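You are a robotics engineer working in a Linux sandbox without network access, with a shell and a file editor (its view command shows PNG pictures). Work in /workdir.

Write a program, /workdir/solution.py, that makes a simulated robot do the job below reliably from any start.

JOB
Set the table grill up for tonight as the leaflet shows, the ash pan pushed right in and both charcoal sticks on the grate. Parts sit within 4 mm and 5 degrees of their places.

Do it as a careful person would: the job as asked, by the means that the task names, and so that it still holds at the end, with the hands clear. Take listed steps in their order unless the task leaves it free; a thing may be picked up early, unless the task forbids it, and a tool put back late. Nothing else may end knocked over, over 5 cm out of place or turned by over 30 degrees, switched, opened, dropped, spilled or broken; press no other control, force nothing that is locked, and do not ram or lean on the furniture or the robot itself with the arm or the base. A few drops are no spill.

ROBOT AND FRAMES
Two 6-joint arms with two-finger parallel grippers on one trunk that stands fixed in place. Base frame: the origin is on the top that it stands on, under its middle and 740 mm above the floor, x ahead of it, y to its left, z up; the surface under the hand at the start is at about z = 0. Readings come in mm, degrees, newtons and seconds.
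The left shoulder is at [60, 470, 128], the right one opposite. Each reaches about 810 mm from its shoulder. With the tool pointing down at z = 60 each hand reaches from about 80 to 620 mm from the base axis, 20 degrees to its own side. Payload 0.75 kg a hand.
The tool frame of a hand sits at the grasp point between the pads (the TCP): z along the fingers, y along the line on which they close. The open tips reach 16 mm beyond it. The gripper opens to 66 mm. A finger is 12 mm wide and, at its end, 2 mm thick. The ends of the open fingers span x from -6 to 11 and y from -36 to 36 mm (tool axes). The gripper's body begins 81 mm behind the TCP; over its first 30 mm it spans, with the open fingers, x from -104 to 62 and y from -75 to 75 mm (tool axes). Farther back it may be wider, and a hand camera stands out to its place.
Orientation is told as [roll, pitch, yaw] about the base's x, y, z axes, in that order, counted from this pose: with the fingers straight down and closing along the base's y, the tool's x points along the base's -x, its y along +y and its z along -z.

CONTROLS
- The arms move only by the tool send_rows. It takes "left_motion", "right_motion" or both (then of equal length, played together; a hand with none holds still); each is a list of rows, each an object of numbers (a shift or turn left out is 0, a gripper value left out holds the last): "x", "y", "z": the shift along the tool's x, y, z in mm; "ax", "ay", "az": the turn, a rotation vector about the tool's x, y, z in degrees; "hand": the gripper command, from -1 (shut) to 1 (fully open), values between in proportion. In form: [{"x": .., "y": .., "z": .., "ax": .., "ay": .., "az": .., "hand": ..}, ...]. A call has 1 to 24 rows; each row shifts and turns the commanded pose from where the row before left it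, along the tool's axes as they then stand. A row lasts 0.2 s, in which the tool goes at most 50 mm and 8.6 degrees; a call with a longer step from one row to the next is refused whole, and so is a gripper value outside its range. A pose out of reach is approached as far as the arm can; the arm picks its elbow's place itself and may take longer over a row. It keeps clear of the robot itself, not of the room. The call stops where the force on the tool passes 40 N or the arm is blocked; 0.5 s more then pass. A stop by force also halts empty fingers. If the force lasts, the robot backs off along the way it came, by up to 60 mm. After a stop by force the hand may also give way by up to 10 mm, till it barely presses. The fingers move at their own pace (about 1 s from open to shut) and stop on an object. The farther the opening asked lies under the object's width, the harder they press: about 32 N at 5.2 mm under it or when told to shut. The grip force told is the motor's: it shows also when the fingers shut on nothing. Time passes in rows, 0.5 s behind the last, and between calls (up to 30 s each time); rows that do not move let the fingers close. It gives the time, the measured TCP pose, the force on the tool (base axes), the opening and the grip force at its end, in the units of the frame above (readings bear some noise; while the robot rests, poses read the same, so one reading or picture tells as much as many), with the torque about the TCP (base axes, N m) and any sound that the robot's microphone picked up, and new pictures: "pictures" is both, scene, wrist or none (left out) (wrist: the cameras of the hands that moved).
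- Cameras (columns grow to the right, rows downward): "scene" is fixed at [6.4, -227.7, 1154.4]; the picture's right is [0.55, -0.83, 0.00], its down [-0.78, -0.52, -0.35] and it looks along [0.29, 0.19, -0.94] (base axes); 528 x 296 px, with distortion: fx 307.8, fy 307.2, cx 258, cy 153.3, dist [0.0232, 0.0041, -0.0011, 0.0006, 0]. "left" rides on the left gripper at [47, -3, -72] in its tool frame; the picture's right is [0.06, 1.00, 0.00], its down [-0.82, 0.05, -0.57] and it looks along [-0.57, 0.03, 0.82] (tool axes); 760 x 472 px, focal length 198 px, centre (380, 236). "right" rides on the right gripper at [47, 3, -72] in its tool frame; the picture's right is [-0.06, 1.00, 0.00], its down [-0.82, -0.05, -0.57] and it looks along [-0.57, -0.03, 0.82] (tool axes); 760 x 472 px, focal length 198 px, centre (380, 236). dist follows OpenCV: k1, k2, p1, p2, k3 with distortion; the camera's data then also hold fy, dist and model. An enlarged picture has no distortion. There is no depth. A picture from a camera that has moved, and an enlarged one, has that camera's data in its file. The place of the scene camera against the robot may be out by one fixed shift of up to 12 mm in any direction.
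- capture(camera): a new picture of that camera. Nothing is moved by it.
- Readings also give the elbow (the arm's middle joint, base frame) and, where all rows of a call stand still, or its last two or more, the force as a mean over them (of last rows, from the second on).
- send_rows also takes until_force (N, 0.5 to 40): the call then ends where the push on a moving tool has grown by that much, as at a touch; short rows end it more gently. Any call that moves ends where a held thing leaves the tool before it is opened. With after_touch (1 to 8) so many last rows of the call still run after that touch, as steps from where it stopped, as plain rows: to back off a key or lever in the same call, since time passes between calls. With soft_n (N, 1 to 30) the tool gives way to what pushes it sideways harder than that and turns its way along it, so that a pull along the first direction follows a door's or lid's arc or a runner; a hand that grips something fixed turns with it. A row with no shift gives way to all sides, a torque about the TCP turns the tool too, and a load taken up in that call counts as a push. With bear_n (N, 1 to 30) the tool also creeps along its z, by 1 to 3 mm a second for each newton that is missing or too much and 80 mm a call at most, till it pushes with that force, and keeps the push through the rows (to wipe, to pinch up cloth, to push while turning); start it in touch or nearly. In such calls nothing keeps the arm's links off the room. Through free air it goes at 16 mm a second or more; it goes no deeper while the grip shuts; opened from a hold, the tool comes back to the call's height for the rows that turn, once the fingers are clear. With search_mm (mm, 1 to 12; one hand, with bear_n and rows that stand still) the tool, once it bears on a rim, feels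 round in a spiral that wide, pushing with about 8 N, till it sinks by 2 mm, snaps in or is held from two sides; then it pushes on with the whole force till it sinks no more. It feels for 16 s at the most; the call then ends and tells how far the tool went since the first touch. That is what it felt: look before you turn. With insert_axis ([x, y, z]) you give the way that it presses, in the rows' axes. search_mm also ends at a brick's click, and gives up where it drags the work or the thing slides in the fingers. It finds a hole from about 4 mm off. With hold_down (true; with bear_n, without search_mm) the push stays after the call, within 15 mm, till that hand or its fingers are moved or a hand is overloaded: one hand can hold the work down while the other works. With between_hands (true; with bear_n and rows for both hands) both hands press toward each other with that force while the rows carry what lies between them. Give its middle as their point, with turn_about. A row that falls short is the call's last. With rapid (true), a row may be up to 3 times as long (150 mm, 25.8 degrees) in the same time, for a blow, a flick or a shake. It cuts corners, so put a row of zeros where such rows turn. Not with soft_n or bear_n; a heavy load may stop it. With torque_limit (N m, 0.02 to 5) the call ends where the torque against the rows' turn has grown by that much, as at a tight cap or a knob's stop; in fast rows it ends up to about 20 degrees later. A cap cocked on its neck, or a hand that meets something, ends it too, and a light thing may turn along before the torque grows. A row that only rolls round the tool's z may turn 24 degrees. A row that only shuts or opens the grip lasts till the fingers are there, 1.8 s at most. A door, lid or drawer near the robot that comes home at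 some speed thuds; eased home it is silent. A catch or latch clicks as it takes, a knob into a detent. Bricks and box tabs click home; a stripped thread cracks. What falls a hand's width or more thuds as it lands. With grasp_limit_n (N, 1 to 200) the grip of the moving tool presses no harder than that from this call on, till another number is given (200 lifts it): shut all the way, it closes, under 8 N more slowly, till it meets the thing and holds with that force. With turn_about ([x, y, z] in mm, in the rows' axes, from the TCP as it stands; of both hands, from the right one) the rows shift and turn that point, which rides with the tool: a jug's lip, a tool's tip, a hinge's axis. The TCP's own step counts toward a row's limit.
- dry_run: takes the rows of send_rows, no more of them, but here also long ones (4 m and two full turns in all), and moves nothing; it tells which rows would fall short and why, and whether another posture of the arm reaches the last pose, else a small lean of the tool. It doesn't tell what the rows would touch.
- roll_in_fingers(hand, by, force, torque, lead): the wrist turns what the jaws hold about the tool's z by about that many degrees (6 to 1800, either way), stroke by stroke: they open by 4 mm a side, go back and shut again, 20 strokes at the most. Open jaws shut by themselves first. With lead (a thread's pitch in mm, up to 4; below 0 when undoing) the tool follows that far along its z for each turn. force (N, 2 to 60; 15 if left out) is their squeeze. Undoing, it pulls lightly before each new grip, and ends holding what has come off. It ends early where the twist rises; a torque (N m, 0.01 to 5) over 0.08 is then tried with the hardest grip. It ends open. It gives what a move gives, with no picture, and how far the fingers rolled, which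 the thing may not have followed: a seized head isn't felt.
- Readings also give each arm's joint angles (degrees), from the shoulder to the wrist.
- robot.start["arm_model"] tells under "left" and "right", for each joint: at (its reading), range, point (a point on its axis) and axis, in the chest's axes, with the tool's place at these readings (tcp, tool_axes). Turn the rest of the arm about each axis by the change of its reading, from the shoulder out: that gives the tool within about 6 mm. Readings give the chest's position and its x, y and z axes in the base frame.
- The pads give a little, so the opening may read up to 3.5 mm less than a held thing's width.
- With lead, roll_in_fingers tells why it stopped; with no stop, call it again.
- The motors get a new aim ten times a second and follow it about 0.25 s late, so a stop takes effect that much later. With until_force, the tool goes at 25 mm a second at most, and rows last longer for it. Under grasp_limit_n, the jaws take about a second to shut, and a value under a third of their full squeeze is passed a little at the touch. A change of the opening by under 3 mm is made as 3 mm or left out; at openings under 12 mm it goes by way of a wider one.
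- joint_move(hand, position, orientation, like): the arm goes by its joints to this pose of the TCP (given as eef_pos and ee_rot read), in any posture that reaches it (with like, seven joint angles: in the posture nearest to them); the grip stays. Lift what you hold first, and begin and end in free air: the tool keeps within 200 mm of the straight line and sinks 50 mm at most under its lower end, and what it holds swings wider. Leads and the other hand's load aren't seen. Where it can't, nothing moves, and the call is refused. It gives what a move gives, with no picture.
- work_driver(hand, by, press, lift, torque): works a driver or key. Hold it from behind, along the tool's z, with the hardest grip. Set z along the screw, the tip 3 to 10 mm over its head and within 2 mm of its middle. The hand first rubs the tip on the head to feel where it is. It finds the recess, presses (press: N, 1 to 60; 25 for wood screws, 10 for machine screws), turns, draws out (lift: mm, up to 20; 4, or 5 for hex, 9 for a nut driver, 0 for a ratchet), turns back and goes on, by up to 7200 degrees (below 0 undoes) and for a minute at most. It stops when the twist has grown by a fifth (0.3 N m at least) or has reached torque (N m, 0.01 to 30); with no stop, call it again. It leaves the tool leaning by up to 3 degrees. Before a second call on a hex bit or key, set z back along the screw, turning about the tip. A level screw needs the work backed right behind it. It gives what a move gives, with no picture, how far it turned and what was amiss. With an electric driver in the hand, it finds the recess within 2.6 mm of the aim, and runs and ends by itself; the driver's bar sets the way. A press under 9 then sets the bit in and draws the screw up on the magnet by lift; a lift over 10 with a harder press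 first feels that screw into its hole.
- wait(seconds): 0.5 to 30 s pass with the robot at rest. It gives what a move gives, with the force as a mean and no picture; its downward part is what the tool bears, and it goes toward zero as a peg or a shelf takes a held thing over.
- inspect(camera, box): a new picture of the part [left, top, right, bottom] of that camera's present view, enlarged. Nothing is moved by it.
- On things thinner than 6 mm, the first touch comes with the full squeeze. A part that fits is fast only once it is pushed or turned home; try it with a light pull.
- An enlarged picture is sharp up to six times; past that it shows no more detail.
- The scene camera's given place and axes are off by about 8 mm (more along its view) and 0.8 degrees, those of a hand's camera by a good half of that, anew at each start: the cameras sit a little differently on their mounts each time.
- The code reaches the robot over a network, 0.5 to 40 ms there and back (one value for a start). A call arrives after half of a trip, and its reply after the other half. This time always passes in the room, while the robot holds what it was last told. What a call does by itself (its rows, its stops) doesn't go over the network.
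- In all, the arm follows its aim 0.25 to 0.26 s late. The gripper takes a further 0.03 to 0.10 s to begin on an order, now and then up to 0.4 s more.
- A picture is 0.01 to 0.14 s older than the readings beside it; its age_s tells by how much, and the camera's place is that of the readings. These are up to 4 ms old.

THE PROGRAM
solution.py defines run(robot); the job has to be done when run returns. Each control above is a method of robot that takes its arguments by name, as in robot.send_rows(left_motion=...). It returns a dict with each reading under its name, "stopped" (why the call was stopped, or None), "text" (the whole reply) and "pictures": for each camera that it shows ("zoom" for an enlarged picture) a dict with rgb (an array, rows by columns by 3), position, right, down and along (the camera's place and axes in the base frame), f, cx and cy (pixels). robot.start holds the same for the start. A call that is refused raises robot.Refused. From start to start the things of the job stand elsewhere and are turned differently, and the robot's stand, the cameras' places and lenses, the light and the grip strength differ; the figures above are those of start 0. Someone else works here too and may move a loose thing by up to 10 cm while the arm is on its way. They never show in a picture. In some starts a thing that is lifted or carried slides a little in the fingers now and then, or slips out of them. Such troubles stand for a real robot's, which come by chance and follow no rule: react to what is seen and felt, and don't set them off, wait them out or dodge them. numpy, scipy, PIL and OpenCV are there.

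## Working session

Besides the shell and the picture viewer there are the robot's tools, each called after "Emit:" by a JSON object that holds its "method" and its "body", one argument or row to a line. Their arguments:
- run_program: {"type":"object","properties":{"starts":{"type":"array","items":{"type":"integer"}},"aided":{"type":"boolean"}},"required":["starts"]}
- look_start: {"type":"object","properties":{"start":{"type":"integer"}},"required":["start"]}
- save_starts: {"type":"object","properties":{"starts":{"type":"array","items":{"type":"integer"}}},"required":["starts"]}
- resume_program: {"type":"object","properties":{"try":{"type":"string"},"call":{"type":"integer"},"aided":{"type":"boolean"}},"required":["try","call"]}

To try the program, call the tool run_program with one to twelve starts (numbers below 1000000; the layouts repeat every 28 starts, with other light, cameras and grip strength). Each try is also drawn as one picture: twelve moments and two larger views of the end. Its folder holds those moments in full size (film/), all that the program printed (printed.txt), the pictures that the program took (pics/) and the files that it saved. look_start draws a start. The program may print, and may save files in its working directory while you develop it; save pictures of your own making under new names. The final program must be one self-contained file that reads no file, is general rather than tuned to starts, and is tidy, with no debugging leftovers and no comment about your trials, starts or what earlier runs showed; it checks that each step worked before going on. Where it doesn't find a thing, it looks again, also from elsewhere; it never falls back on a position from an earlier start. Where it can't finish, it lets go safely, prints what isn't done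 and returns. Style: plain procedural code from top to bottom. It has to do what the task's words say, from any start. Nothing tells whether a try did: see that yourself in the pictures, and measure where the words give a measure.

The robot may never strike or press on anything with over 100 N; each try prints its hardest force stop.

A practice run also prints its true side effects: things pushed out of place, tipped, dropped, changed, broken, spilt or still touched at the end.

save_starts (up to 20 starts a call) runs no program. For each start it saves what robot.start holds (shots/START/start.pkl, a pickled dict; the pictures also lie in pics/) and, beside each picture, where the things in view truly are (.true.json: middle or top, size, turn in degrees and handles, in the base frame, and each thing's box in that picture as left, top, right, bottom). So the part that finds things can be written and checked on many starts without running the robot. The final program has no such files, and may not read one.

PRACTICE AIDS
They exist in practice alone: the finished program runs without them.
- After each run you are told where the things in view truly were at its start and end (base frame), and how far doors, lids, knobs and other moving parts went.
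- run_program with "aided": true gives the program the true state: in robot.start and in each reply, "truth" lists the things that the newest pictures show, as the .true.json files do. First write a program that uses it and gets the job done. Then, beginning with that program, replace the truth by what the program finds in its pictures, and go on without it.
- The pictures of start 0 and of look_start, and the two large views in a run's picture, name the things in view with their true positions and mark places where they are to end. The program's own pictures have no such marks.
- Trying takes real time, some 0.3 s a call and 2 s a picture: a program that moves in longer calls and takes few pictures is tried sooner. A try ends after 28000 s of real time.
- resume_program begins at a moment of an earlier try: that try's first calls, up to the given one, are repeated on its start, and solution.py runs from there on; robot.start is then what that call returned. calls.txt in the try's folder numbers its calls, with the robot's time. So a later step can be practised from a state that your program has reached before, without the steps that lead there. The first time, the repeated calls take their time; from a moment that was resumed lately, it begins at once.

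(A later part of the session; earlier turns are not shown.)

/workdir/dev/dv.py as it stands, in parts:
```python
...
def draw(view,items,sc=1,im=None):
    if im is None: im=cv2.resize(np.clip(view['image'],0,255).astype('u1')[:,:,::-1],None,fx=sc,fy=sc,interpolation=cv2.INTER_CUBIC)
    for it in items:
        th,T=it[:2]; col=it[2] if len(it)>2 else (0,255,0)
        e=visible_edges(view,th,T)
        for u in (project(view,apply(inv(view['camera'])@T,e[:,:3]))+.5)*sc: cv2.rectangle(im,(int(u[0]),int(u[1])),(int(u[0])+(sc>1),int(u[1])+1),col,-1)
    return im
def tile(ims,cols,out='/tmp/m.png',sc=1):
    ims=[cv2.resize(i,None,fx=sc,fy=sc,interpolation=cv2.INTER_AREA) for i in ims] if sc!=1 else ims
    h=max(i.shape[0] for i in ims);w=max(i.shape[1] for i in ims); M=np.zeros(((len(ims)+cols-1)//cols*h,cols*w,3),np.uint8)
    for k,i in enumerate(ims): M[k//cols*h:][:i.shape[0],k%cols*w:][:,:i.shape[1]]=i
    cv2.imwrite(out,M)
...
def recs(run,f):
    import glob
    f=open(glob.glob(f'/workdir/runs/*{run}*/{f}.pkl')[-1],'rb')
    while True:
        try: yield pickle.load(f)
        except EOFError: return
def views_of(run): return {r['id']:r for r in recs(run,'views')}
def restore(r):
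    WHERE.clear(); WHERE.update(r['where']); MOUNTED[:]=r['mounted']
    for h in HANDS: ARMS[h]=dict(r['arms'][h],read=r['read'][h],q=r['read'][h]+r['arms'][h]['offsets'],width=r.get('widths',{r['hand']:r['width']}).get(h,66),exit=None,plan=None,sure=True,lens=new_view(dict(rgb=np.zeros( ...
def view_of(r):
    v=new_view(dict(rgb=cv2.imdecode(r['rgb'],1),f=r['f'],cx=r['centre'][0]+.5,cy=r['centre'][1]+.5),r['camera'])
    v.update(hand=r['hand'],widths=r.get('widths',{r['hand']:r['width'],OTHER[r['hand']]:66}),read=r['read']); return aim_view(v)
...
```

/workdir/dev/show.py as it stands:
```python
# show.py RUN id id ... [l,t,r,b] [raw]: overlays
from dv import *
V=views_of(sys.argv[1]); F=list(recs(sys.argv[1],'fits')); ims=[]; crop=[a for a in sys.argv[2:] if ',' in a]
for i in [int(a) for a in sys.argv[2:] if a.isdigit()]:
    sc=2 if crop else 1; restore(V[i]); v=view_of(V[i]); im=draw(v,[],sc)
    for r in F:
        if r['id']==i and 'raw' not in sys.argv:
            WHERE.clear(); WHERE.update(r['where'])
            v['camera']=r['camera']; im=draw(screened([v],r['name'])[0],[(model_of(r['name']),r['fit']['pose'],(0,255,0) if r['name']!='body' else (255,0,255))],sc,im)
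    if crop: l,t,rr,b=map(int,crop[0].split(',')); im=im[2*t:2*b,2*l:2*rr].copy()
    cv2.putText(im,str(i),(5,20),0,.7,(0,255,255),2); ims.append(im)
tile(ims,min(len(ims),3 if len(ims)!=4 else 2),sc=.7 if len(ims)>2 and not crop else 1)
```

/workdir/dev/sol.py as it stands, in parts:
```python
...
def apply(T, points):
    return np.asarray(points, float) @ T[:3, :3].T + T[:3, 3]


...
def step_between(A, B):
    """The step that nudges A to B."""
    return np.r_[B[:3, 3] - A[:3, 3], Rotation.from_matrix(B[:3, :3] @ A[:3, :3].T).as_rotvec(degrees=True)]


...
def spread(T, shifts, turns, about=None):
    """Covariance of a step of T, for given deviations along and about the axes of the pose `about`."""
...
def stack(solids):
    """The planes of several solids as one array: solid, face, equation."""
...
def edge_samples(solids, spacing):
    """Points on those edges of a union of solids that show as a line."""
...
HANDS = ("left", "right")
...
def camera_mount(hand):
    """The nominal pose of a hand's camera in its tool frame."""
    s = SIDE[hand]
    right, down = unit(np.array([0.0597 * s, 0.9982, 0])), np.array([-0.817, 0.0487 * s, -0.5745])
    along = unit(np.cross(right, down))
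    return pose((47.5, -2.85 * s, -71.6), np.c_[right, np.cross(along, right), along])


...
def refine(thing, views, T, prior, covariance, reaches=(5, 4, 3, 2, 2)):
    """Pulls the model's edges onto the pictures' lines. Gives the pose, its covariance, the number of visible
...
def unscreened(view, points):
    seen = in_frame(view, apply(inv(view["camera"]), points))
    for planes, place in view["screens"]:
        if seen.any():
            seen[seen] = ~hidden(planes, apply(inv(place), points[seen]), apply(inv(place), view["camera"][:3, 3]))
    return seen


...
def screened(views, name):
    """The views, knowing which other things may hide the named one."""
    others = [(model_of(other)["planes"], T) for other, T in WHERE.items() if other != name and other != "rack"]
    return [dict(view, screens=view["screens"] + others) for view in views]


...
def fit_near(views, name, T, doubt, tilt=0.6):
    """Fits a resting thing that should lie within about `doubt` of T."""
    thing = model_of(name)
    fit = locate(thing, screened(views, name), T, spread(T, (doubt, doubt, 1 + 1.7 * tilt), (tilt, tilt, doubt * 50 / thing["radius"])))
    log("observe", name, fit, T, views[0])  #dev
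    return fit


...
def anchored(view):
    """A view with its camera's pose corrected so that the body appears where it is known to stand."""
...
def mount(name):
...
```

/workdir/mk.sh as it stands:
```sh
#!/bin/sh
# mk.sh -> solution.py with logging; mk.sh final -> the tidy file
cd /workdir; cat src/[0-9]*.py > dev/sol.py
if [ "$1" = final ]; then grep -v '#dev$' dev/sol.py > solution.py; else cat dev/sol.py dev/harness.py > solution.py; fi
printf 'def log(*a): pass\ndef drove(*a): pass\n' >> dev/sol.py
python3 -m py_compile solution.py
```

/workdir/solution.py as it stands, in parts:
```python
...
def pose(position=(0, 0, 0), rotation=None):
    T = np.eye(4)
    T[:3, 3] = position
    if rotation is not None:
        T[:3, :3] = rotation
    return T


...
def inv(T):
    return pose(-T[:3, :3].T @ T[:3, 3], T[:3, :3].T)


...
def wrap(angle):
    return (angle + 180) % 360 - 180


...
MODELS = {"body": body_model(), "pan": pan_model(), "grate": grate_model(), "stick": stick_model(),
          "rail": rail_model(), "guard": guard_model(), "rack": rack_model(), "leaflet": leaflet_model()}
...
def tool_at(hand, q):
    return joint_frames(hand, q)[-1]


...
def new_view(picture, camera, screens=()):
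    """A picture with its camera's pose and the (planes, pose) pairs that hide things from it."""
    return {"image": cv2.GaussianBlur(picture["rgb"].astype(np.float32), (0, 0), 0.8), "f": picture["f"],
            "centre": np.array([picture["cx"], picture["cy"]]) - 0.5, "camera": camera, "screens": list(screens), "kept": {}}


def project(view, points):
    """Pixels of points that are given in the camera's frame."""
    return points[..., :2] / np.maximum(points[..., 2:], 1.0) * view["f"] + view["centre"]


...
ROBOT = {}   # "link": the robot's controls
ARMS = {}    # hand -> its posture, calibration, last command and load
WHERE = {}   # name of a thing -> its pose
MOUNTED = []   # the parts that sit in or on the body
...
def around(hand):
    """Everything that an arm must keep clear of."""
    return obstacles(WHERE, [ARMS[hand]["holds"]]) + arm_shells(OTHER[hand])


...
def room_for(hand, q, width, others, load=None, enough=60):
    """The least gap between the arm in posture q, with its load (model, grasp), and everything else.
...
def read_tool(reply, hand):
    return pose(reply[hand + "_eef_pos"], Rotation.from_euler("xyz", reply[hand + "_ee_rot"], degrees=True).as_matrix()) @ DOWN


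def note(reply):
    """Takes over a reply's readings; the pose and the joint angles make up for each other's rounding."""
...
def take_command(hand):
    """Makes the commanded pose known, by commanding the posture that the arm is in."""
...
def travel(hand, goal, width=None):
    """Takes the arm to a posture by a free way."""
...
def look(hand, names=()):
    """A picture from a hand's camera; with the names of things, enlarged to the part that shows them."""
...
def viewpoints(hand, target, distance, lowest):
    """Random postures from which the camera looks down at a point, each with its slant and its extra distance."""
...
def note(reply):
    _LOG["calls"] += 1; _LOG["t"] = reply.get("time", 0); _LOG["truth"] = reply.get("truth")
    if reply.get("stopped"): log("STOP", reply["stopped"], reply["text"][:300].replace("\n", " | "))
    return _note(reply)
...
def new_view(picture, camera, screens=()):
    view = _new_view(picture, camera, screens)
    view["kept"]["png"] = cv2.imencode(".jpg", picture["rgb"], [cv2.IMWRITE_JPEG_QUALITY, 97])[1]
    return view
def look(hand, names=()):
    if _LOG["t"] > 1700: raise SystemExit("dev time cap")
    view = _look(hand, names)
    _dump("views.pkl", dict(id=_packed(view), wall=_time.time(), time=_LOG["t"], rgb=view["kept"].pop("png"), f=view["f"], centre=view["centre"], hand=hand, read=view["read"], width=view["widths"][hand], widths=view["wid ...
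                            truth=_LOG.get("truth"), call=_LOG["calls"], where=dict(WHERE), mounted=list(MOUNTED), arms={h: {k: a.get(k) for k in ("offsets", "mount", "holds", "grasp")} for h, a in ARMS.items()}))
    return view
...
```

```bash
cd /workdir/runs; grep -v -E "ease|settled" 023_start112/log.txt | cut -c1-170 | sed -n '9,200p' | grep -v "observe body" | grep -B6 -E "TROUBLE" | head -120
```

```text
120 t277 observe stick 1 #31 0.77/0.79/161 [ 1.1 -0.5 -0.1  0.2  0.2  0.6]
120 t277 observe rail 1 #31 0.87/0.72/177 [-0.4 -0.6  0.4 -0.3 -0.  -0.4]
122 t279 observe pan #32 0.76/0.61/186 [ 0.1  0.2  0.3 -0.1  0.  -0. ]
125 t283 observe pan #33 0.69/0.63/177 [ 0.2 -0.1  0.2  0.   0.2  0.2]
127 t285 shut pan [-0.2 -0.6 -0.3] 13.3
129 t288 STOP stopped in row 4 (right hand): the held thing left the tool; the commanded pose is now the measured one time: 287.9 | left_eef_pos: [248.4, 493.3, 332.0] | 
129 t288 TROUBLE the right arm was stopped in row 4 (right hand): the held thing left the tool
--
151 t341 observe rail 2 #41 0.65/0.49/210 [-0.1  0.1 -0.  -0.1 -0.1  0.1]
151 t341 observe guard #41 0.76/0.67/396 [-0.2 -0.7  0.9 -0.1 -0.  -0.2]
151 t341 observe rack #34 0.93/0.63/604 [-0.1 -0.2  0.6 -0.2 -0.3 -0.1]
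154 t354 observe pan #42 0.73/0.67/273 [ 0.4 -3.6 -0.6 -0.   0.  -0.2]
154 t354 aside pan ('right', (0, -66), array([ 0.,  0., -1.]), array([ 104.7, -212.7]))
156 t358 observe pan #43 0.39/0.17/206 [-13.4 -25.8   2.   -0.    0.1  -0.2]
156 t358 TROUBLE the pan is not where it should be
--
303 t613 observe grate #81 0.82/0.79/402 [-0.7 -0.4  0.5  0.  -0.  -0.3]
303 t613 sits grate [-0.7 -0.4 -0.5  0.  -0.   0.3] [1.3 0.5]
303 t613 aside stick 1 ('right', (0, 0), array([ 0. ,  0.5, -0.9]), array([ 195. , -126.3]))
307 t628 observe stick 1 #82 0.86/0.83/170 [-0.  -0.1 -0.4  0.1  0.   0.1]
307 t628 observe rail 1 #82 0.71/0.56/74 [-1.9 -0.7  0.7 -0.1  0.  -0.5]
307 t628 observe rail 2 #82 0.19/0.19/88 [-0.  -0.3  0.2 -0.  -0.  -0. ]
307 t628 TROUBLE the rail 2 is not where it should be
--
335 t702 observe grate #92 0.81/0.82/490 [-0.7 -0.6  0.4 -0.1 -0.2 -0.1]
335 t702 sits grate [-0.7 -0.6 -0.4 -0.1 -0.2  0.1] [1.2 0.8]
335 t702 aside stick 1 ('right', (0, 0), array([ 0. ,  0.5, -0.9]), array([ 192.4, -139.1]))
338 t715 observe stick 1 #93 0.84/0.81/170 [-0.3  0.3  0.1  0.1  0.   0.1]
338 t715 observe rail 1 #93 0.68/0.52/73 [-1.9 -0.3  0.7 -0.1  0.  -0.5]
338 t715 observe rail 2 #93 0.19/0.18/91 [ 0.   0.8 -0.2 -0.  -0.  -0.2]
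338 t715 TROUBLE the rail 2 is not where it should be
--
371 t798 observe grate #103 0.82/0.77/457 [-0.5 -0.3  0.9 -0.   0.2 -0.3]
371 t798 sits grate [-0.5 -0.3 -0.9 -0.   0.2  0.3] [1.2 1.1]
371 t798 aside stick 1 ('right', (0, 0), array([ 0. ,  0.5, -0.9]), array([ 197.1, -133.8]))
375 t812 observe stick 1 #105 0.85/0.83/170 [ 0.3 -0.1 -0.1  0.1  0.  -0. ]
375 t812 observe rail 1 #105 0.71/0.57/73 [-1.9 -1.1  0.3 -0.1  0.1 -0.7]
375 t812 observe rail 2 #105 0.17/0.11/87 [ 0.   0.9 -0.1  0.  -0.  -0.2]
375 t812 TROUBLE the rail 2 is not where it should be
```

```bash
cd /workdir/runs; grep -v -E "ease|settled" 023_start126/log.txt | cut -c1-190 | grep -v "observe body" | head -110
```

```text
42 t113 found pan [(np.float64(1.6), array([ 210., -142.])), (np.float64(1.43), array([ 239., -143.])), (np.float64(1.28), array([ 230., -147.]))]
42 t113 found grate [(np.float64(1.7), array([349., 474.])), (np.float64(1.47), array([351., 482.])), (np.float64(1.44), array([345., 459.]))]
42 t113 found rack [(np.float64(1.78), array([140., 245.])), (np.float64(1.71), array([140., 245.])), (np.float64(1.69), array([140., 245.]))]
42 t113 found rail 1 [(np.float64(1.73), array([608., 102.])), (np.float64(1.66), array([607., 102.])), (np.float64(1.64), array([ 332., -149.]))]
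42 t113 found rail 2 [(np.float64(1.64), array([ 332., -149.])), (np.float64(1.54), array([ 332., -151.])), (np.float64(1.51), array([ 333., -144.]))]
42 t113 found stick 1 [(np.float64(1.8), array([232.,  17.])), (np.float64(1.75), array([ 168., -319.])), (np.float64(1.59), array([232.,  16.]))]
42 t113 found stick 2 [(np.float64(1.75), array([ 168., -319.])), (np.float64(1.59), array([ 168., -319.])), (np.float64(1.58), array([ 168., -319.]))]
42 t113 found guard [(np.float64(1.31), array([ 418., -119.])), (np.float64(1.29), array([ 417., -120.])), (np.float64(1.24), array([ 417., -120.]))]
42 t113 plan pan left [ 0.2  0.2 -1. ]
45 t151 observe pan #15 0.93/0.83/243 [ 0.2  3.8 -2.3  0.7  0.1  0.1]
45 t151 observe stick 2 #15 0.83/0.78/191 [ 0.8 -1.7 -2.8  0.1 -0.2  0.2]
47 t154 observe pan #16 0.89/0.75/171 [-0.   0.5  0.2  0.1  0.1 -0.1]
51 t158 observe pan #17 0.89/0.76/149 [ 0.1  0.1  0.4 -0.   0.2 -0.1]
52 t159 shut pan [-0.7 -0.9 -1.3] 14.5
55 t163 load pan #18 0.80/0.71/84 [ 0.3  0.5  0.6 -0.   0.4 -0.1]
58 t174 load pan #19 0.88/0.78/82 [ 0.1 -0.1 -0.1 -0.2  0.2 -0.1]
58 t174 observe stick 1 #19 0.79/0.79/54 [ 0.6 -1.  -0.8  0.  -0.   0.6]
58 t174 observe rack #19 0.79/0.37/309 [ 0.9 -0.3 -0.1  0.  -0.2  0.1]
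58 t174 vantage right [57.8 35.5 37.3 18.7 85.2  0.7] 2.29
60 t181 load pan #20 0.76/0.72/297 [-2.9 -4.7 -2.5 -1.4  0.4  0.2]
64 t185 load pan #21 0.77/0.77/299 [-1.4  0.6 -1.6  0.1  0.   0. ]
64 t185 at pan 0 [ 2.9 -0.4  2.5 -0.  -0.2  0.2] -0.2
70 t192 load pan #22 0.79/0.77/298 [-0.4 -0.3  1.2  1.1 -0.3  0.5]
70 t192 at pan 0 [-2.8 49.9  0.8 -0.1  0.2  0.2] 50.1
72 t194 load pan #23 0.78/0.78/298 [-0.6  0.2 -0.2  0.2 -0.1  0.2]
78 t201 load pan #24 0.80/0.77/298 [ 0.2 -0.1  1.8  1.3 -0.4  0.2]
78 t201 at pan 1 [-2.9 49.8 -0.1 -0.3  0.7  0.1] 50.1
80 t203 load pan #25 0.76/0.75/298 [-0.3  0.4  0.4  0.3 -0.2  0.2]
87 t210 load pan #26 0.78/0.75/298 [ 0.1 -0.4  2.5  1.6 -0.3  0.2]
87 t210 at pan 2 [-1.  49.6 -2.1 -0.5  0.4 -0. ] 49.9
89 t213 load pan #27 0.78/0.74/298 [-0.3  0.5 -0.1  0.3  0.2 -0.2]
93 t218 load pan #28 0.77/0.76/266 [ 1.  -1.2 -0.2  0.3  0.1 -0.7]
93 t218 at pan 3 [-3.5 48.2  5.6  0.3 -0.2  2.3] 50.6
95 t220 load pan #29 0.81/0.80/298 [-0.2  0.1 -3.3 -3.   0.5 -0.9]
100 t226 load pan #30 0.78/0.75/298 [-0.5 -0.5  1.   1.1 -0.2  0.8]
100 t226 at pan 4 [-4.6 50.1 -1.1 -0.1  0.5  0.3] 50.4
102 t228 load pan #31 0.78/0.69/298 [-0.6  0.5  0.   0.1 -0.2  0.2]
108 t235 load pan #32 0.81/0.78/297 [ 0.  -0.4  1.5  1.1 -0.1  0.3]
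108 t235 at pan 5 [ 1.1 49.9  0.2 -0.4  0.1  0.1] 50.2
110 t237 load pan #33 0.80/0.77/298 [-0.1  0.3 -0.1  0.2 -0.   0. ]
116 t244 load pan #34 0.79/0.77/297 [-0.3 -0.5  2.2  1.1  0.1  0.4]
116 t244 at pan 6 [-4.4 49.8 -5.3 -0.2 -0.2 -0. ] 49.9
118 t246 load pan #35 0.78/0.73/297 [-0.   0.3  0.3  0.4  0.  -0.3]
124 t253 load pan #36 0.79/0.75/266 [ 0.7  1.1 -0.3  0.2  0.1 -0.2]
124 t253 at pan 7 [ 2.8 -1.8  5.5 -0.5  0.1  0.6] -0.9
132 t262 load pan #37 0.83/0.80/158 [ 1.5  1.2 -0.1 -0.9 -1.1 -0.4]
132 t262 at pan 0 [-0.3 -2.8  1.3  1.1  1.  -0.1] -2.7
140 t269 load pan #38 0.87/0.83/128 [ 1.5  0.3  0.  -0.1 -0.  -0.2]
140 t269 down pan 0 [-0.6  3.   0.6  0.5 -0.4 -0.3] 3.3
142 t271 load pan #39 0.85/0.77/126 [-0.2  0.1 -0.2 -0.3  0.1  0. ]
148 t277 load pan #40 0.89/0.85/129 [ 0.3 -0.6  0.3 -0.2  0.1 -0.2]
148 t277 down pan 1 [-1.   2.5  0.5  0.4 -0.3 -0.1] 2.6
150 t279 load pan #41 0.85/0.80/142 [ 0.4  0.3 -0.3 -0.3  0.2 -0.2]
158 t287 load pan #42 0.85/0.78/125 [ 0.1 -0.3 -1.6 -1.1 -0.   0.1]
158 t287 down pan 2 [-1.3  1.9 -0.8  1.3 -0.2  0. ] 2.2
160 t289 load pan #43 0.82/0.81/190 [-0.4  0.  -0.1 -0.2  0.4  0. ]
164 t293 load pan #44 0.91/0.87/134 [ 0.2 -0.4  0.9 -0.1  0.1 -0.1]
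164 t293 down pan 3 [-1.5  0.5  0.6  0.1  0.3  0.1] 0.5
169 t298 observe pan #45 0.88/0.71/228 [ 2.1 -0.7 -0.2 -0.4  0.2  0. ]
169 t298 sits pan [-2.1  0.7  0.2  0.4 -0.2 -0. ] [2.3 0.9]
169 t298 plan grate left [ 0.  0. -1.]
173 t316 observe grate #46 0.90/0.81/547 [-0.9  0.3  1.1  0.   0.  -0.1]
175 t318 observe grate #47 0.89/0.86/449 [ 0.1 -0.1 -0.1 -0.  -0.   0.1]
178 t321 observe grate #48 0.84/0.79/391 [ 0.  -0.1 -0.2 -0.1 -0.  -0. ]
179 t323 shut grate [ 1.  -0.  -0.2] 7.6
182 t326 load grate #49 0.85/0.86/360 [-0.1 -0.6  1.5 -0.3 -0.1 -0.1]
185 t336 load grate #50 0.85/0.85/360 [ 0.  -0.   0.1  0.  -0.1  0.1]
185 t336 observe guard #50 0.76/0.72/186 [ 1.   0.5 -0.2  0.3 -0.  -0. ]
190 t341 load grate #51 0.86/0.86/360 [ 0.  0. -0. -0.  0.  0.]
190 t341 at grate 0 [ 0.6  1.2  4.1  0.5 -0.1  0.1] -3.5
195 t347 load grate #52 0.65/0.41/360 [-0.  -0.   0.1  0.  -0.   0. ]
195 t347 at grate 0 [ 0.5  1.   1.4  0.1 -0.4 -0.1] -0.6
199 t351 load grate #53 0.75/0.58/360 [ 0.   0.1  0.1  0.  -0.1 -0. ]
199 t351 down grate 0 [ 0.8 -1.  -0.4 -0.2 -0.   0.1] 0.6
205 t358 observe grate #54 0.81/0.58/499 [ 0.7 -0.9  0.4  0.4 -0.  -0.1]
205 t358 sits grate [ 0.7 -0.9 -0.4  0.4 -0.   0.1] [1.4 0.8]
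205 t358 plan stick 1 left [ 0.  0. -1.]
208 t369 observe stick 1 #55 0.89/0.84/191 [-0.1 -0.1 -2.2 -0.3  0.1  0.1]
208 t369 observe rail 2 #55 0.70/0.64/133 [ 0.6 -1.8 -2.   0.4 -0.   0.1]
210 t371 observe stick 1 #56 0.82/0.80/191 [-0.1 -0.1  0.2 -0.1  0.1 -0. ]
213 t374 observe stick 1 #57 0.86/0.72/191 [ 0.1  0.  -0.   0.  -0.   0.1]
214 t376 shut stick 1 [ 0.2  0.5 -1. ] 34.6
217 t379 load stick 1 #58 0.81/0.67/177 [ 0.1  0.   0.7  0.2  0.1 -0.1]
220 t390 load stick 1 #59 0.81/0.81/177 [-0.  -0.1  0.2 -0.1  0.1  0. ]
224 t397 at stick 1 0 [-0.4  1.4 -0.1  0.2 -0.1  0.1] 0.2
227 t400 down stick 1 0 [-0.2  0.7 -0.5 -0.2  0.3  0. ] 0.7
233 t406 observe stick 1 #62 0.92/0.86/184 [-2.1 -0.6 -0.4  0.2 -0.1  0. ]
233 t406 sits stick 1 [ 2.1  0.6  0.4 -0.2  0.1 -0. ] [2.3 0.5]
233 t406 aside stick 2 ('right', (0, 0), array([-0. , -0.3, -0.9]), array([119.6, -20.1]))
237 t421 observe stick 2 #63 0.06/0.00/170 [ 2.  -4.7  0.1  0.   0.   1.5]
237 t421 TROUBLE the stick 2 is not where it should be
262 t487 observe rail 1 #67 0.93/0.82/204 [ 1.6 -0.2 -0.1 -0.1 -0.  -0.1]
262 t487 observe rail 2 #69 0.83/0.72/164 [ 0.7  0.9 -0.3 -0.1  0.  -0.2]
262 t487 observe guard #69 0.72/0.68/371 [-0.8 -1.4  0.3  0.4  0.3 -0.1]
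262 t487 observe rack #67 0.90/0.69/644 [-0.2  0.7 -0.4  0.3 -0.3  0.1]
264 t494 observe stick 2 #72 0.85/0.79/170 [ 0.3 -0.  -0.6 -0.   0.   0.1]
265 t497 vantage left [ 34.  -11.6  98.2  10.2  77.8  59.5] 3.41
267 t503 observe pan #73 0.84/0.73/139 [ 3.4  1.8 -0.1  3.3 -0.2  0.4]
267 t503 sits pan [-3.4 -1.8  0.1 -3.3  0.2 -0.4] [4.3 4.5]
267 t503 vantage left [ 35.2 -20.6 110.7  12.4  66.2  79. ] 1.47
269 t506 observe pan #74 0.84/0.76/160 [ 2.7 -0.7 -0.3 -0.1 -0.1  0.1]
269 t506 sits pan [-2.7  0.7  0.3  0.1  0.1 -0.1] [2.9 0.5]
269 t506 observe grate #73 0.84/0.80/421 [ 3.  -0.7  0.4  0.  -0.1  0. ]
269 t506 sits grate [ 3.  -0.7 -0.4  0.  -0.1 -0. ] [3.1 0.6]
269 t506 observe stick 1 #73 0.89/0.77/180 [-2.3 -0.1 -1.6  0.3  0.2  0.1]
269 t506 sits stick 1 [ 2.3  0.1  1.6 -0.3 -0.2 -0.1] [2.3 1.8]
269 t506 aside stick 2 None
269 t506 aside rail 2 ('right', (0, 0), array([ 0.,  0., -1.]), array([217.4, -29.3]))
272 t516 observe rail 2 #75 0.95/0.93/109 [ 0.8 -0.5 -0.8 -0.  -0.   0.1]
272 t516 observe guard #75 0.79/0.75/265 [ 0.7 -0.2  1.1  0.6  0.1 -0. ]
```

```bash
cd /workdir/runs/023_start131; ls; ls pics | wc -l; du -sh .; grep -n -E " 53[0-9]\.| 54[0-9]\." calls.txt | cut -c1-160 | head -30; head -5 calls.txt | cut -c1-200; ls /workdir/dev
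```

```text
calls.txt
drives.pkl
end.pkl
film
film.png
fits.pkl
log.txt
pics
printed.txt
solution.py
views.pkl
516
153M	.
282:282 533.3 s send_rows
283:283 534.8 s send_rows
284:284 535.6 s send_rows
285:285 542.0 s send_rows
286:286 542.7 s send_rows
287:287 543.4 s send_rows
288:288 543.4 s inspect
289:289 544.6 s send_rows
290:290 546.4 s send_rows
291:291 547.1 s send_rows
292:292 547.1 s inspect
293:293 548.3 s send_rows
294:294 549.0 s send_rows
295:295 549.8 s send_rows
1 0.8 s joint_move
2 6.1 s send_rows
3 6.8 s send_rows
4 7.6 s joint_move
5 12.5 s send_rows
base.py
body.pkl
cal1.py
cal2.py
cal3.py
cal_008_start11.pkl
cal_008_start5.pkl
cmp.py
dr1.py
dr2.py
dr3.py
dr4.py
dr5.py
dr6.py
dr7.py
dv.py
ed.py
exp1.py
exp2.py
exp3.py
exp4.py
exp5.py
exp6.py
harness.py
kin0.py
lf.py
m_body.py
m_fing.py
m_grate.py
m_guard.py
m_pan.py
m_rack.py
mont.py
names.py
pl1.py
pl2.py
rt1.py
show.py
sol.py
sv1.pkl
sv1.py
sv2.py
sv3.py
sv4.py
sv5.py
sv6.py
sv7.py
sv8.py
top.py
vis0.py
```

```bash
cd /workdir/dev; export OMP_NUM_THREADS=1 OPENBLAS_NUM_THREADS=1; python3 show.py 023_start112 82 93
```

```text
(no output)
```

View /tmp/m.png

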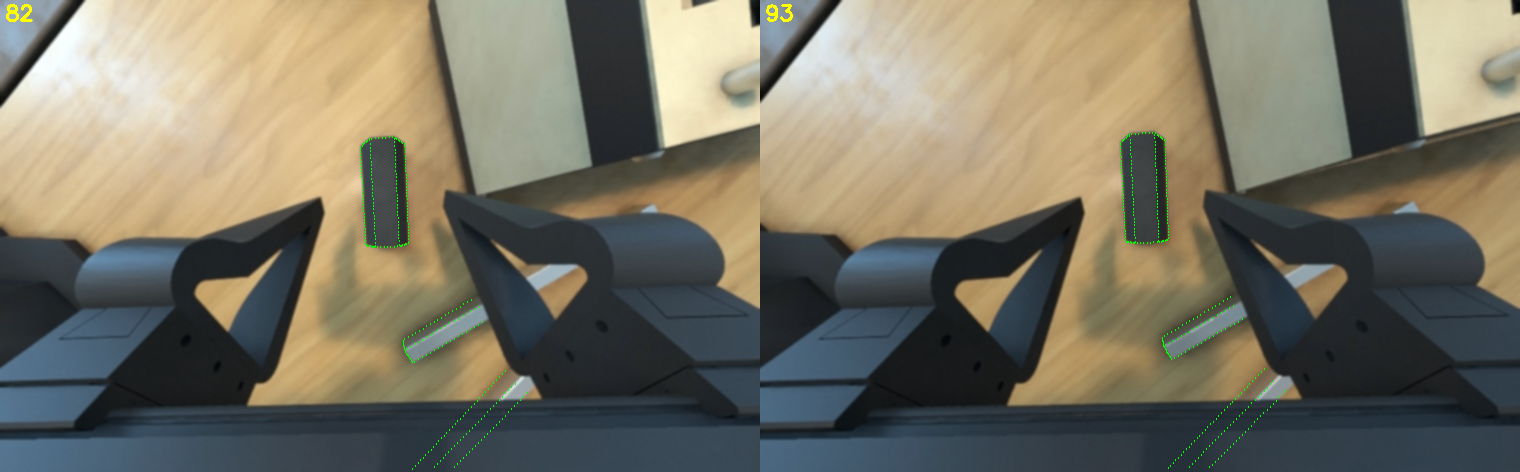

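```bash
cd /workdir/dev; export OMP_NUM_THREADS=1 OPENBLAS_NUM_THREADS=1; python3 - <<'E'
from dv import *
V=views_of('023_start112'); ims=[]
for i in (3,12,31,33,82,60):
    restore(V[i]); v=view_of(V[i]); im=draw(v,[],1)
    g=np.stack(np.meshgrid(np.arange(4,760,8),np.arange(4,472,8)),-1).reshape(-1,2); P=apply(v['camera'],np.c_[(g-v['centre'])/v['f'],np.ones(len(g))]*400)
    s=unscreened(v,P)
    for u in g[~s]: cv2.circle(im,tuple(int(x) for x in u),1,(0,0,255),-1)
    cv2.putText(im,'%d %s w%.0f'%(i,v['hand'],v['widths'][v['hand']]),(5,20),0,.7,(0,255,255),2); ims.append(im)
tile(ims,3,sc=.8)
E
```

```text
(no output)
```

View /tmp/m.png

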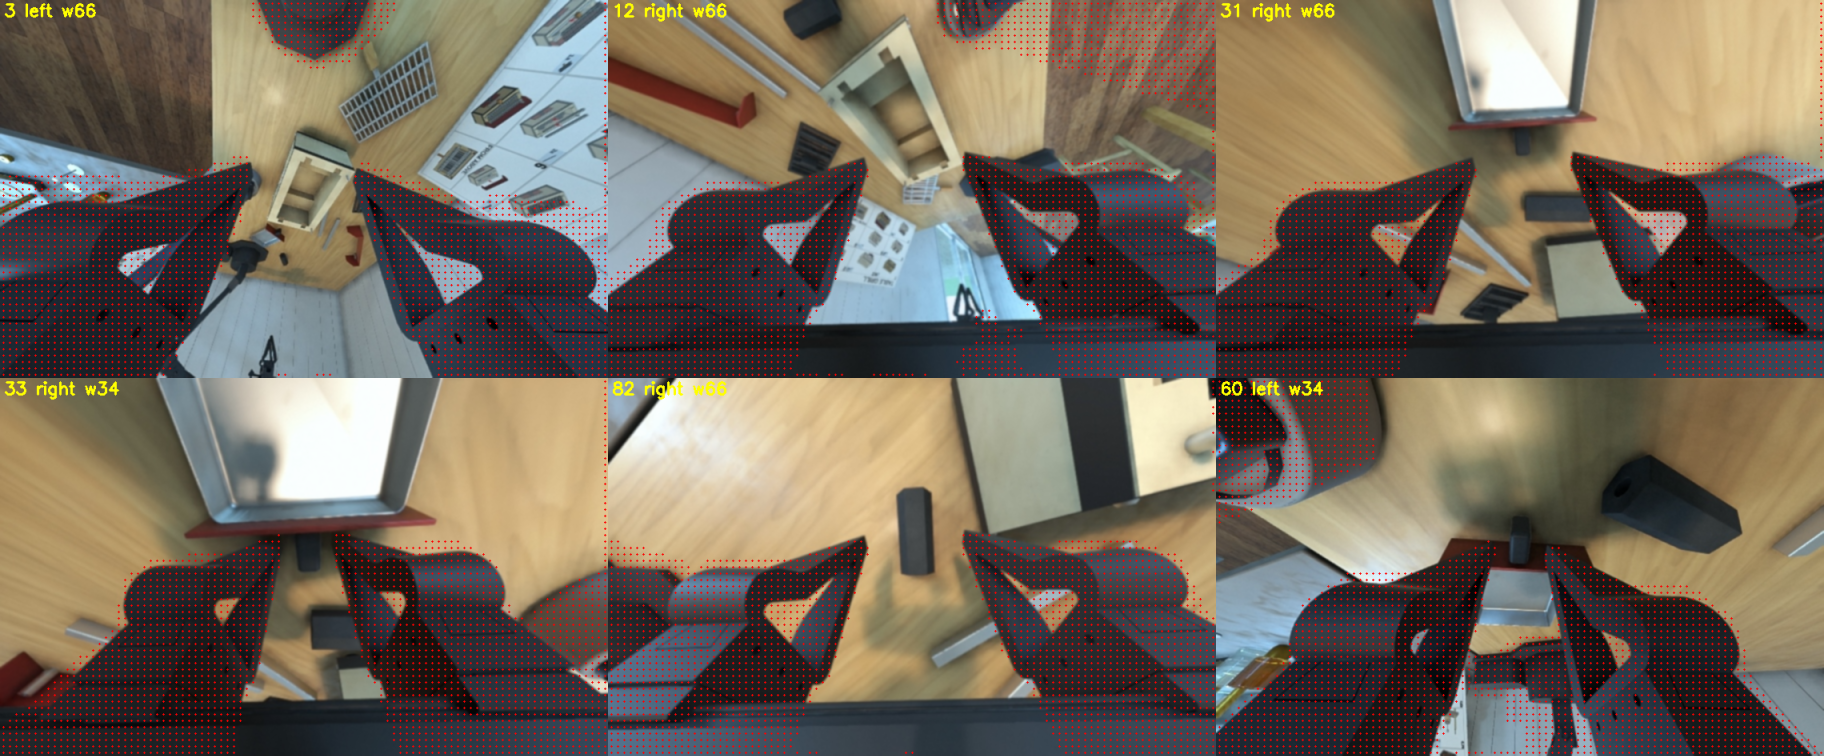

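```bash
cd /workdir/dev; export OMP_NUM_THREADS=1 OPENBLAS_NUM_THREADS=1; python3 - <<'E'
from dv import *
import glob
ims=[]
for d in sorted(glob.glob('/workdir/runs/*')):
    run=d.split('/')[-1]
    if not glob.glob(d+'/views.pkl') or run<'018': continue
    by={'left':[],'right':[]}; mount={}
    for k,r in enumerate(recs(run,'views')):
        if k>16: break
        if r['f']<200 and 'rgb' in r: by[r['hand']].append(cv2.imdecode(r['rgb'],1).astype('f4')); mount={h:r['arms'][h]['mount'] for h in HANDS}
    for h in HANDS:
        if len(by[h])<4: continue
        mx=np.max(by[h],0)[:,330:430].mean((1,2)); dark=np.where(mx[250:]<100)[0]
        print(run,h[0],(250+dark[0]) if len(dark) else '-',step_between(camera_mount(h),mount[h]).round(1),end='   |   ')
    print()
E
```

```text
021_start56 l - [-4.8  0.5 -0.2  0.4 -0.1 -0.1]   |   021_start56 r - [-6.7  0.4  8.8  0.1 -0.   0.5]   |   
021_start57 l 443 [-1.2  1.5 -6.5 -0.3 -0.4  0.3]   |   021_start57 r - [ 4.8 -2.1 -1.7  0.3  0.5 -0.3]   |   
021_start58 l - [-3.   1.5  8.3  0.5  0.1  0.2]   |   021_start58 r - [ 5.7 -0.4  0.8  0.4 -0.2 -0.2]   |   
021_start63 l 468 [ 6.3  0.1 -5.4 -0.1  0.  -0.3]   |   021_start63 r 466 [ 7.1 -0.4 -5.6 -0.5 -0.3  0.1]   |   
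021_start70 l - [-0.  -4.  -1.4  0.5 -0.1 -0.2]   |   021_start70 r - [ 2.5 -2.1  2.1  0.  -0.2 -0.1]   |   
021_start76 l 464 [ 4.9 -4.2 -5.  -0.1 -0.1  0.2]   |   021_start76 r - [2.2 1.1 1.  0.  0.2 0.4]   |   
022_start100 l - [-4.2  1.1  2.3 -0.4 -0.3 -0. ]   |   022_start100 r - [-2.8 -4.8  6.3  0.1 -0.3  0.1]   |   
022_start101 l - [-0.7 -2.1  4.1 -0.4 -0.2  0.1]   |   022_start101 r - [ 0.2 -1.5  1.2  0.4  0.   0.1]   |   
022_start102 l - [ 0.8  2.1 -0.1 -0.7 -0.1  0. ]   |   022_start102 r - [ 0.4 -2.5 -0.7  0.2  0.   0.1]   |   
022_start103 l - [-4.5 -0.2 -0.5  0.7  0.3 -0.4]   |   022_start103 r 458 [ 4.4  1.7 -6.   0.2 -0.   0. ]   |   
022_start104 l 448 [ 5.5 -3.9 -7.3 -0.3  0.  -0.1]   |   022_start104 r - [-1.4 -0.8  5.   0.3  0.2 -0. ]   |   
022_start105 l - [-7.7 -0.1  6.7  0.2 -0.  -0. ]   |   022_start105 r - [ 0.5 -1.7 -1.9  0.6 -0.3  0.3]   |   
022_start106 l - [ 3.8 -1.8  1.5  0.2  0.   0.4]   |   022_start106 r - [-3.5  4.4  2.7 -0.1  0.   0.3]   |   
022_start107 l - [ 1.5 -0.5 -3.6 -0.3 -0.3 -0.4]   |   022_start107 r - [-0.  -3.1 -4.6 -0.1 -0.3  0.5]   |   
022_start108 l 402 [  0.2  -1.8 -10.9  -0.5   0.1  -0.1]   |   022_start108 r - [-0.8  0.5  3.1 -1.  -0.   0.2]   |   
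022_start109 l - [-2.8 -1.3  3.5  0.1  0.3 -0.1]   |   022_start109 r - [ 0.6  2.9 -4.4 -0.  -0.3  0.3]   |   
022_start110 l - [-2.4 -0.7 -1.8  0.4 -0.  -0.4]   |   022_start110 r 455 [ 7.3 -0.6 -7.3  0.4  0.1  0.1]   |   
022_start111 l - [-9.5  0.6  9.1  0.3  0.1 -0.2]   |   022_start111 r - [-3.  -3.2  6.8 -0.1 -0.1  0.6]   |   
023_start112 l - [ 5.8 -0.8 -2.  -0.  -0.2 -0.2]   |   023_start112 r 403 [  2.2  -1.6 -10.9  -0.2   0.2  -0.1]   |   
023_start116 l - [-3.8  2.9  0.4 -0.2  0.5 -0. ]   |   023_start116 r - [-2.  -4.2 -1.6 -0.4  0.5  0.4]   |   
023_start118 l - [-5.   2.8  6.1 -0.1 -0.1 -0. ]   |   023_start118 r - [ 2.8 -1.7 -3.4 -0.3 -0.1 -0.2]   |   
023_start126 l - [-0.8 -0.3  0.7  0.1 -0.2 -0.4]   |   023_start126 r - [ 3.4  0.2 -1.3  0.2  0.2 -0.2]   |   
023_start129 l - [ 3.2 -0.7  0.3  0.3 -0.  -0.2]   |   023_start129 r - [ 0.8  2.1 -1.7 -0.5 -0.3  0. ]   |   
023_start131 l - [-0.5  1.8  8.  -0.3  0.4  0.1]   |   023_start131 r - [ 4.6  0.9 -3.1 -0.2  0.4 -0.3]   |   
023_start135 l - [-3.4  1.2  0.1  0.2  0.2  0.1]   |   023_start135 r - [ 2.6 -0.1  3.4  0.5 -0.4  0.7]   |   
023_start138 l - [-0.8 -3.9  0.6  0.3 -0.1 -0.3]   |   023_start138 r - [-1.5  0.6 -0.6  0.1  0.1  0.2]   |   
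```

```bash
cd /workdir; cat > dev/resume.py <<'E'


def resume_state(robot, run_name, view_id, plan=None):
    import glob
    f = open(glob.glob(f'/workdir/runs/*{run_name}*/views.pkl')[0], 'rb')
    while True:
        r = pickle.load(f)
        if r['id'] == view_id: break
    ROBOT["link"] = robot
    WHERE.update(r['where']); MOUNTED[:] = r['mounted']
    for h in HANDS:
        ARMS[h] = dict(r['arms'][h], learnt=np.zeros((3, 6)), command=read_tool(robot.start, h), sure=False, plan=plan, exit=None,
                       lens=new_view(dict(rgb=np.zeros((472, 760, 3)), f=198.2, cx=380, cy=236), None))
        ARMS[h]["fitted mount"] = ARMS[h]["mount"]
    note(robot.start)
E
cat > dev/x1.py <<'E'
def run(robot):
    resume_state(robot, '023_start131', 75)
    t=_time.time()
    sc = robot.capture(camera="scene")["pictures"]["scene"]; print({k:v for k,v in sc.items() if k!='rgb'}, _time.time()-t)
    cam = pose(sc["position"], np.c_[sc["right"], sc["down"], sc["along"]]); lens = new_view(sc, cam)
    pixels = project(lens, apply(inv(cam) @ WHERE["body"], MODELS["body"]["points"])); size=np.array([528,296])
    part = size * np.clip(1.12 * (np.ptp(pixels, axis=0) / size).max(), 0.1, 1); corner = np.clip((pixels.min(0) + pixels.max(0) - part) / 2, 0, size - part)
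    t=_time.time(); z = robot.inspect(camera="scene", box=np.r_[corner, corner + part].round().astype(int).tolist())["pictures"]["zoom"]; print({k:v for k,v in z.items() if k!='rgb'}, z['rgb'].shape, _time.time()-t)
    cv2.imwrite("scene_zoom.png", z["rgb"][:,:,::-1])
    take_command("right"); look("right")
    B = WHERE["body"]
    for dist, slant_want, az in ((450, 55, 90), (450, 30, 90), (600, 50, 90), (300, 60, 90)):
        opts = []
        for q, slant, far in viewpoints("left", apply(B, (0, -20, 110)), dist, 150):
            if far < 0.2:
                d = apply(inv(B), (tool_at("left", q) @ ARMS["left"]["mount"])[:3, 3])
                opts.append((abs(slant - slant_want) + 0.5 * abs(wrap(np.degrees(np.arctan2(d[1], d[0])) - az)), q))
        for c, q in sorted(opts, key=lambda o: o[0]):
            if room_for("left", q, 66, around("left"), None, 30) > 28: break
        print(dist, c, q); travel("left", q, 66); t=_time.time(); v = look("left", ["body", "rail 1"]); print(v["f"], _time.time()-t)
E
./mk.sh; cat dev/resume.py dev/x1.py >> solution.py
```

```text
(no output)
```

Emit:
{"method": "resume_program", "body": {
  "try": "023_start131",
  "call": 292,
  "aided": true
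}}

```text
start 131: the program ran to its end; ended at 579 s after 19 calls; force stops 0; side effects: konro rail0 is still touched; picture: runs/024_start131/film.png
truly, at the start (base frame, mm): table grill body middle [389.0, -56.0, 73.0], turned -21.0 degrees; ash pan middle [285.0, -424.0, 17.0], turned -88.0 degrees; fire grate middle [468.0, 195.0, 20.0], turned -81.0 degrees; charcoal stick middle [279.0, -244.0, 16.0], turned 144.0 degrees; steel rail middle [641.0, -284.0, 7.0], turned 93.0 degrees; charcoal stick middle [527.0, -589.0, 16.0], turned -26.0 degrees; steel rail middle [421.0, -371.0, 7.0], turned 76.0 degrees; wind guard middle [550.0, -349.0, 30.0], turned -89.0 degrees; grill rack middle [206.0, 250.0, 12.0], turned -139.0 degrees
truly, at the end (base frame, mm): table grill body middle [389.0, -56.0, 73.0], turned -21.0 degrees; ash pan middle [377.0, -85.0, 45.0], turned -21.0 degrees; fire grate middle [389.0, -56.0, 78.0], turned 159.0 degrees; charcoal stick middle [338.0, -36.0, 82.0], turned 159.0 degrees; steel rail middle [374.0, -87.0, 139.0], turned -22.0 degrees; charcoal stick middle [441.0, -78.0, 82.0], turned -21.0 degrees; steel rail middle [421.0, -371.0, 7.0], turned 76.0 degrees; wind guard middle [550.0, -349.0, 30.0], turned -89.0 degrees; grill rack middle [206.0, 250.0, 12.0], turned -139.0 degrees; leaflet middle [664.0, 254.0, 133.0], turned -94.0 degrees
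[ WARN:0@417.738] global loadsave.cpp:1617 imencodeWithMetadata Unsupported depth image for selected encoder is fallbacked to CV_8U.
{'position': array([ -65.9, 1068.3, 1467. ]), 'right': array([-0.9, -0.4,  0. ]), 'down': array([-0.3,  0.7, -0.7]), 'along': array([ 0.3, -0.6, -0.8]), 'f': 403.7, 'cx': 258.0, 'cy': 153.3, 'fy': 403.0, 'dist': array([ 0.,  0., -0.,  0.,  0.]), 'model': 'radial', 'age_s': 0.108} 0.6584196090698242
{'position': array([ -65.9, 1068.3, 1467. ]), 'right': array([-0.9, -0.4,  0. ]), 'down': array([-0.3,  0.7, -0.7]), 'along': array([ 0.3, -0.6, -0.8]), 'f': 1679.7, 'cx': 220.4, 'cy': 155.4, 'age_s': 0.115} (296, 528, 3) 0.5119116306304932
450 6.256788234924322 [ 13.6  -3.5  86.1  52.1  79.4 164.5]
553.7 1.8148200511932373
450 14.10602282305879 [ 37.5  13.8  35.4  19.8 107.2 -52.7]
703.2 1.6170539855957031
600 7.84325294794462 [-11.7  10.6  56.5  54.8 115.9 -91.9]
984.5 1.6764464378356934
300 1.0193200773308746 [  15.8   18.4   83.5   62.2   79.5 -150.3]
347.7 2.2021636962890625
```

```bash
cd /workdir/dev; export OMP_NUM_THREADS=1 OPENBLAS_NUM_THREADS=1; python3 - <<'E'
from dv import *
V=views_of('024_start131'); ims=[cv2.imdecode(r['rgb'],1)[:,:,::-1] for r in V.values()]+[cv2.imread('/workdir/runs/024_start131/scene_zoom.png')]
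tile(ims,3,sc=.85)
E
```

```text
(no output)
```

View /tmp/m.png

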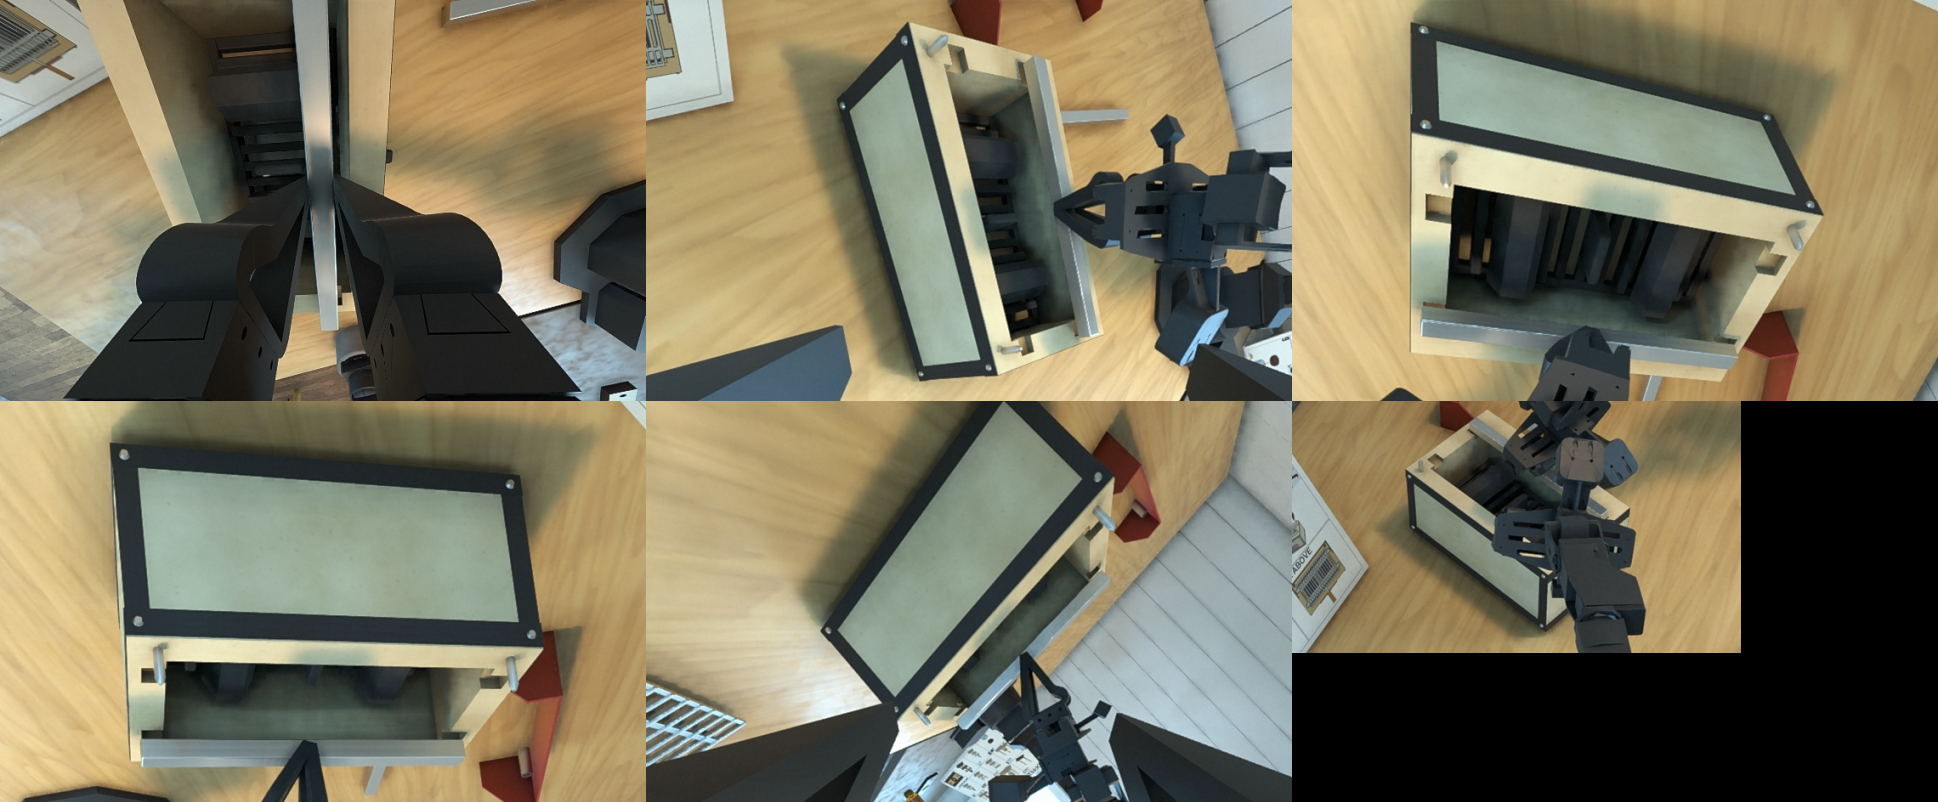

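```bash
cd /workdir/dev; export OMP_NUM_THREADS=1 OPENBLAS_NUM_THREADS=1; cat > y1.py <<'E'
from dv import *
V=views_of('024_start131'); restore(V[1]); B=WHERE['body'].copy(); T0=WHERE['rail 1'].copy()
A=[]
for i in (2,3,4,5):
    restore(V[i]); v=view_of(V[i]); f=fit_near([v],'body',B,5,.8); a=anchored(v); A.append(a)
    g=fit_near([a],'rail 1',T0,3,1.5); print(i,'%.2f %d'%(f['match'],f['count']),step_between(B,f['pose']),'rail %.2f'%g['match'],step_between(np.eye(4),inv(B)@g['pose']), np.sqrt(np.diag(g['covariance'])))
g=fit_near(A,'rail 1',T0,3,1.5); print('all %.2f'%g['match'],step_between(np.eye(4),inv(B)@g['pose']))
restore(V[1]); v=view_of(V[1]); f=fit_near([v],'body',B,1.5); h=refine(MODELS['rail'],screened([v],'rail 1'),T0,T0,spread(T0,2,2)); print('own',step_between(np.eye(4),inv(f['pose'])@h['pose']), np.sqrt(np.diag(f['covariance'])),np.sqrt(np.diag(h['covariance'])))
ims=[]
for a,boxes in ((A[1],[(120,140,260,290),(130,330,270,440),(500,220,640,350),(450,360,590,472)]),(A[2],[(130,240,270,380),(130,340,270,450),(520,250,660,390),(470,350,610,460)])):
    im=draw(screened([a],'body')[0],[(dict(MODELS['body'],edges=edge_samples.__call__(BS,1.5)) if 0 else MODELS['body'],B,(255,0,255))],4); im=draw(screened([a],'rail 1')[0],[(MODELS['rail'],g['pose'])],4,im)
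    ims+=[im[4*t:4*b,4*l:4*r] for l,t,r,b in boxes]
tile(ims,4,sc=.85)
E
python3 y1.py
```

```text
2 0.90 648 [ 0.05 -0.11  0.64 -0.15 -0.02 -0.02] rail 0.78 [ -2.32 -37.31 129.26  -0.99   0.03  -0.41] [0.63 1.13 0.92 0.89 0.73 0.93]
3 0.84 625 [-0.59  0.69  0.54  0.05 -0.01 -0.12] rail 0.74 [ -2.43 -36.55 129.24  -1.03  -0.44  -0.21] [0.33 1.22 1.33 0.9  0.65 0.59]
4 0.82 673 [ 0.74  0.08  1.12 -0.26 -0.08  0.01] rail 0.73 [ -2.87 -37.6  130.59  -1.5   -0.01   0.15] [0.46 1.57 0.78 0.75 0.43 0.78]
5 0.85 514 [ 0.07  0.51  0.24 -0.14 -0.04 -0.01] rail 0.86 [ -3.2  -36.53 132.3    1.23   0.43  -0.49] [0.69 0.99 0.28 0.98 0.5  1.16]
all 0.73 [ -2.98 -34.43 132.16  -2.56   0.62  -1.2 ]
own [ -1.53 -37.96 129.29   0.17   1.57  -0.89] [0.38 0.46 0.21 0.22 0.19 0.14] [1.8  0.81 1.75 1.77 1.22 0.21]
```

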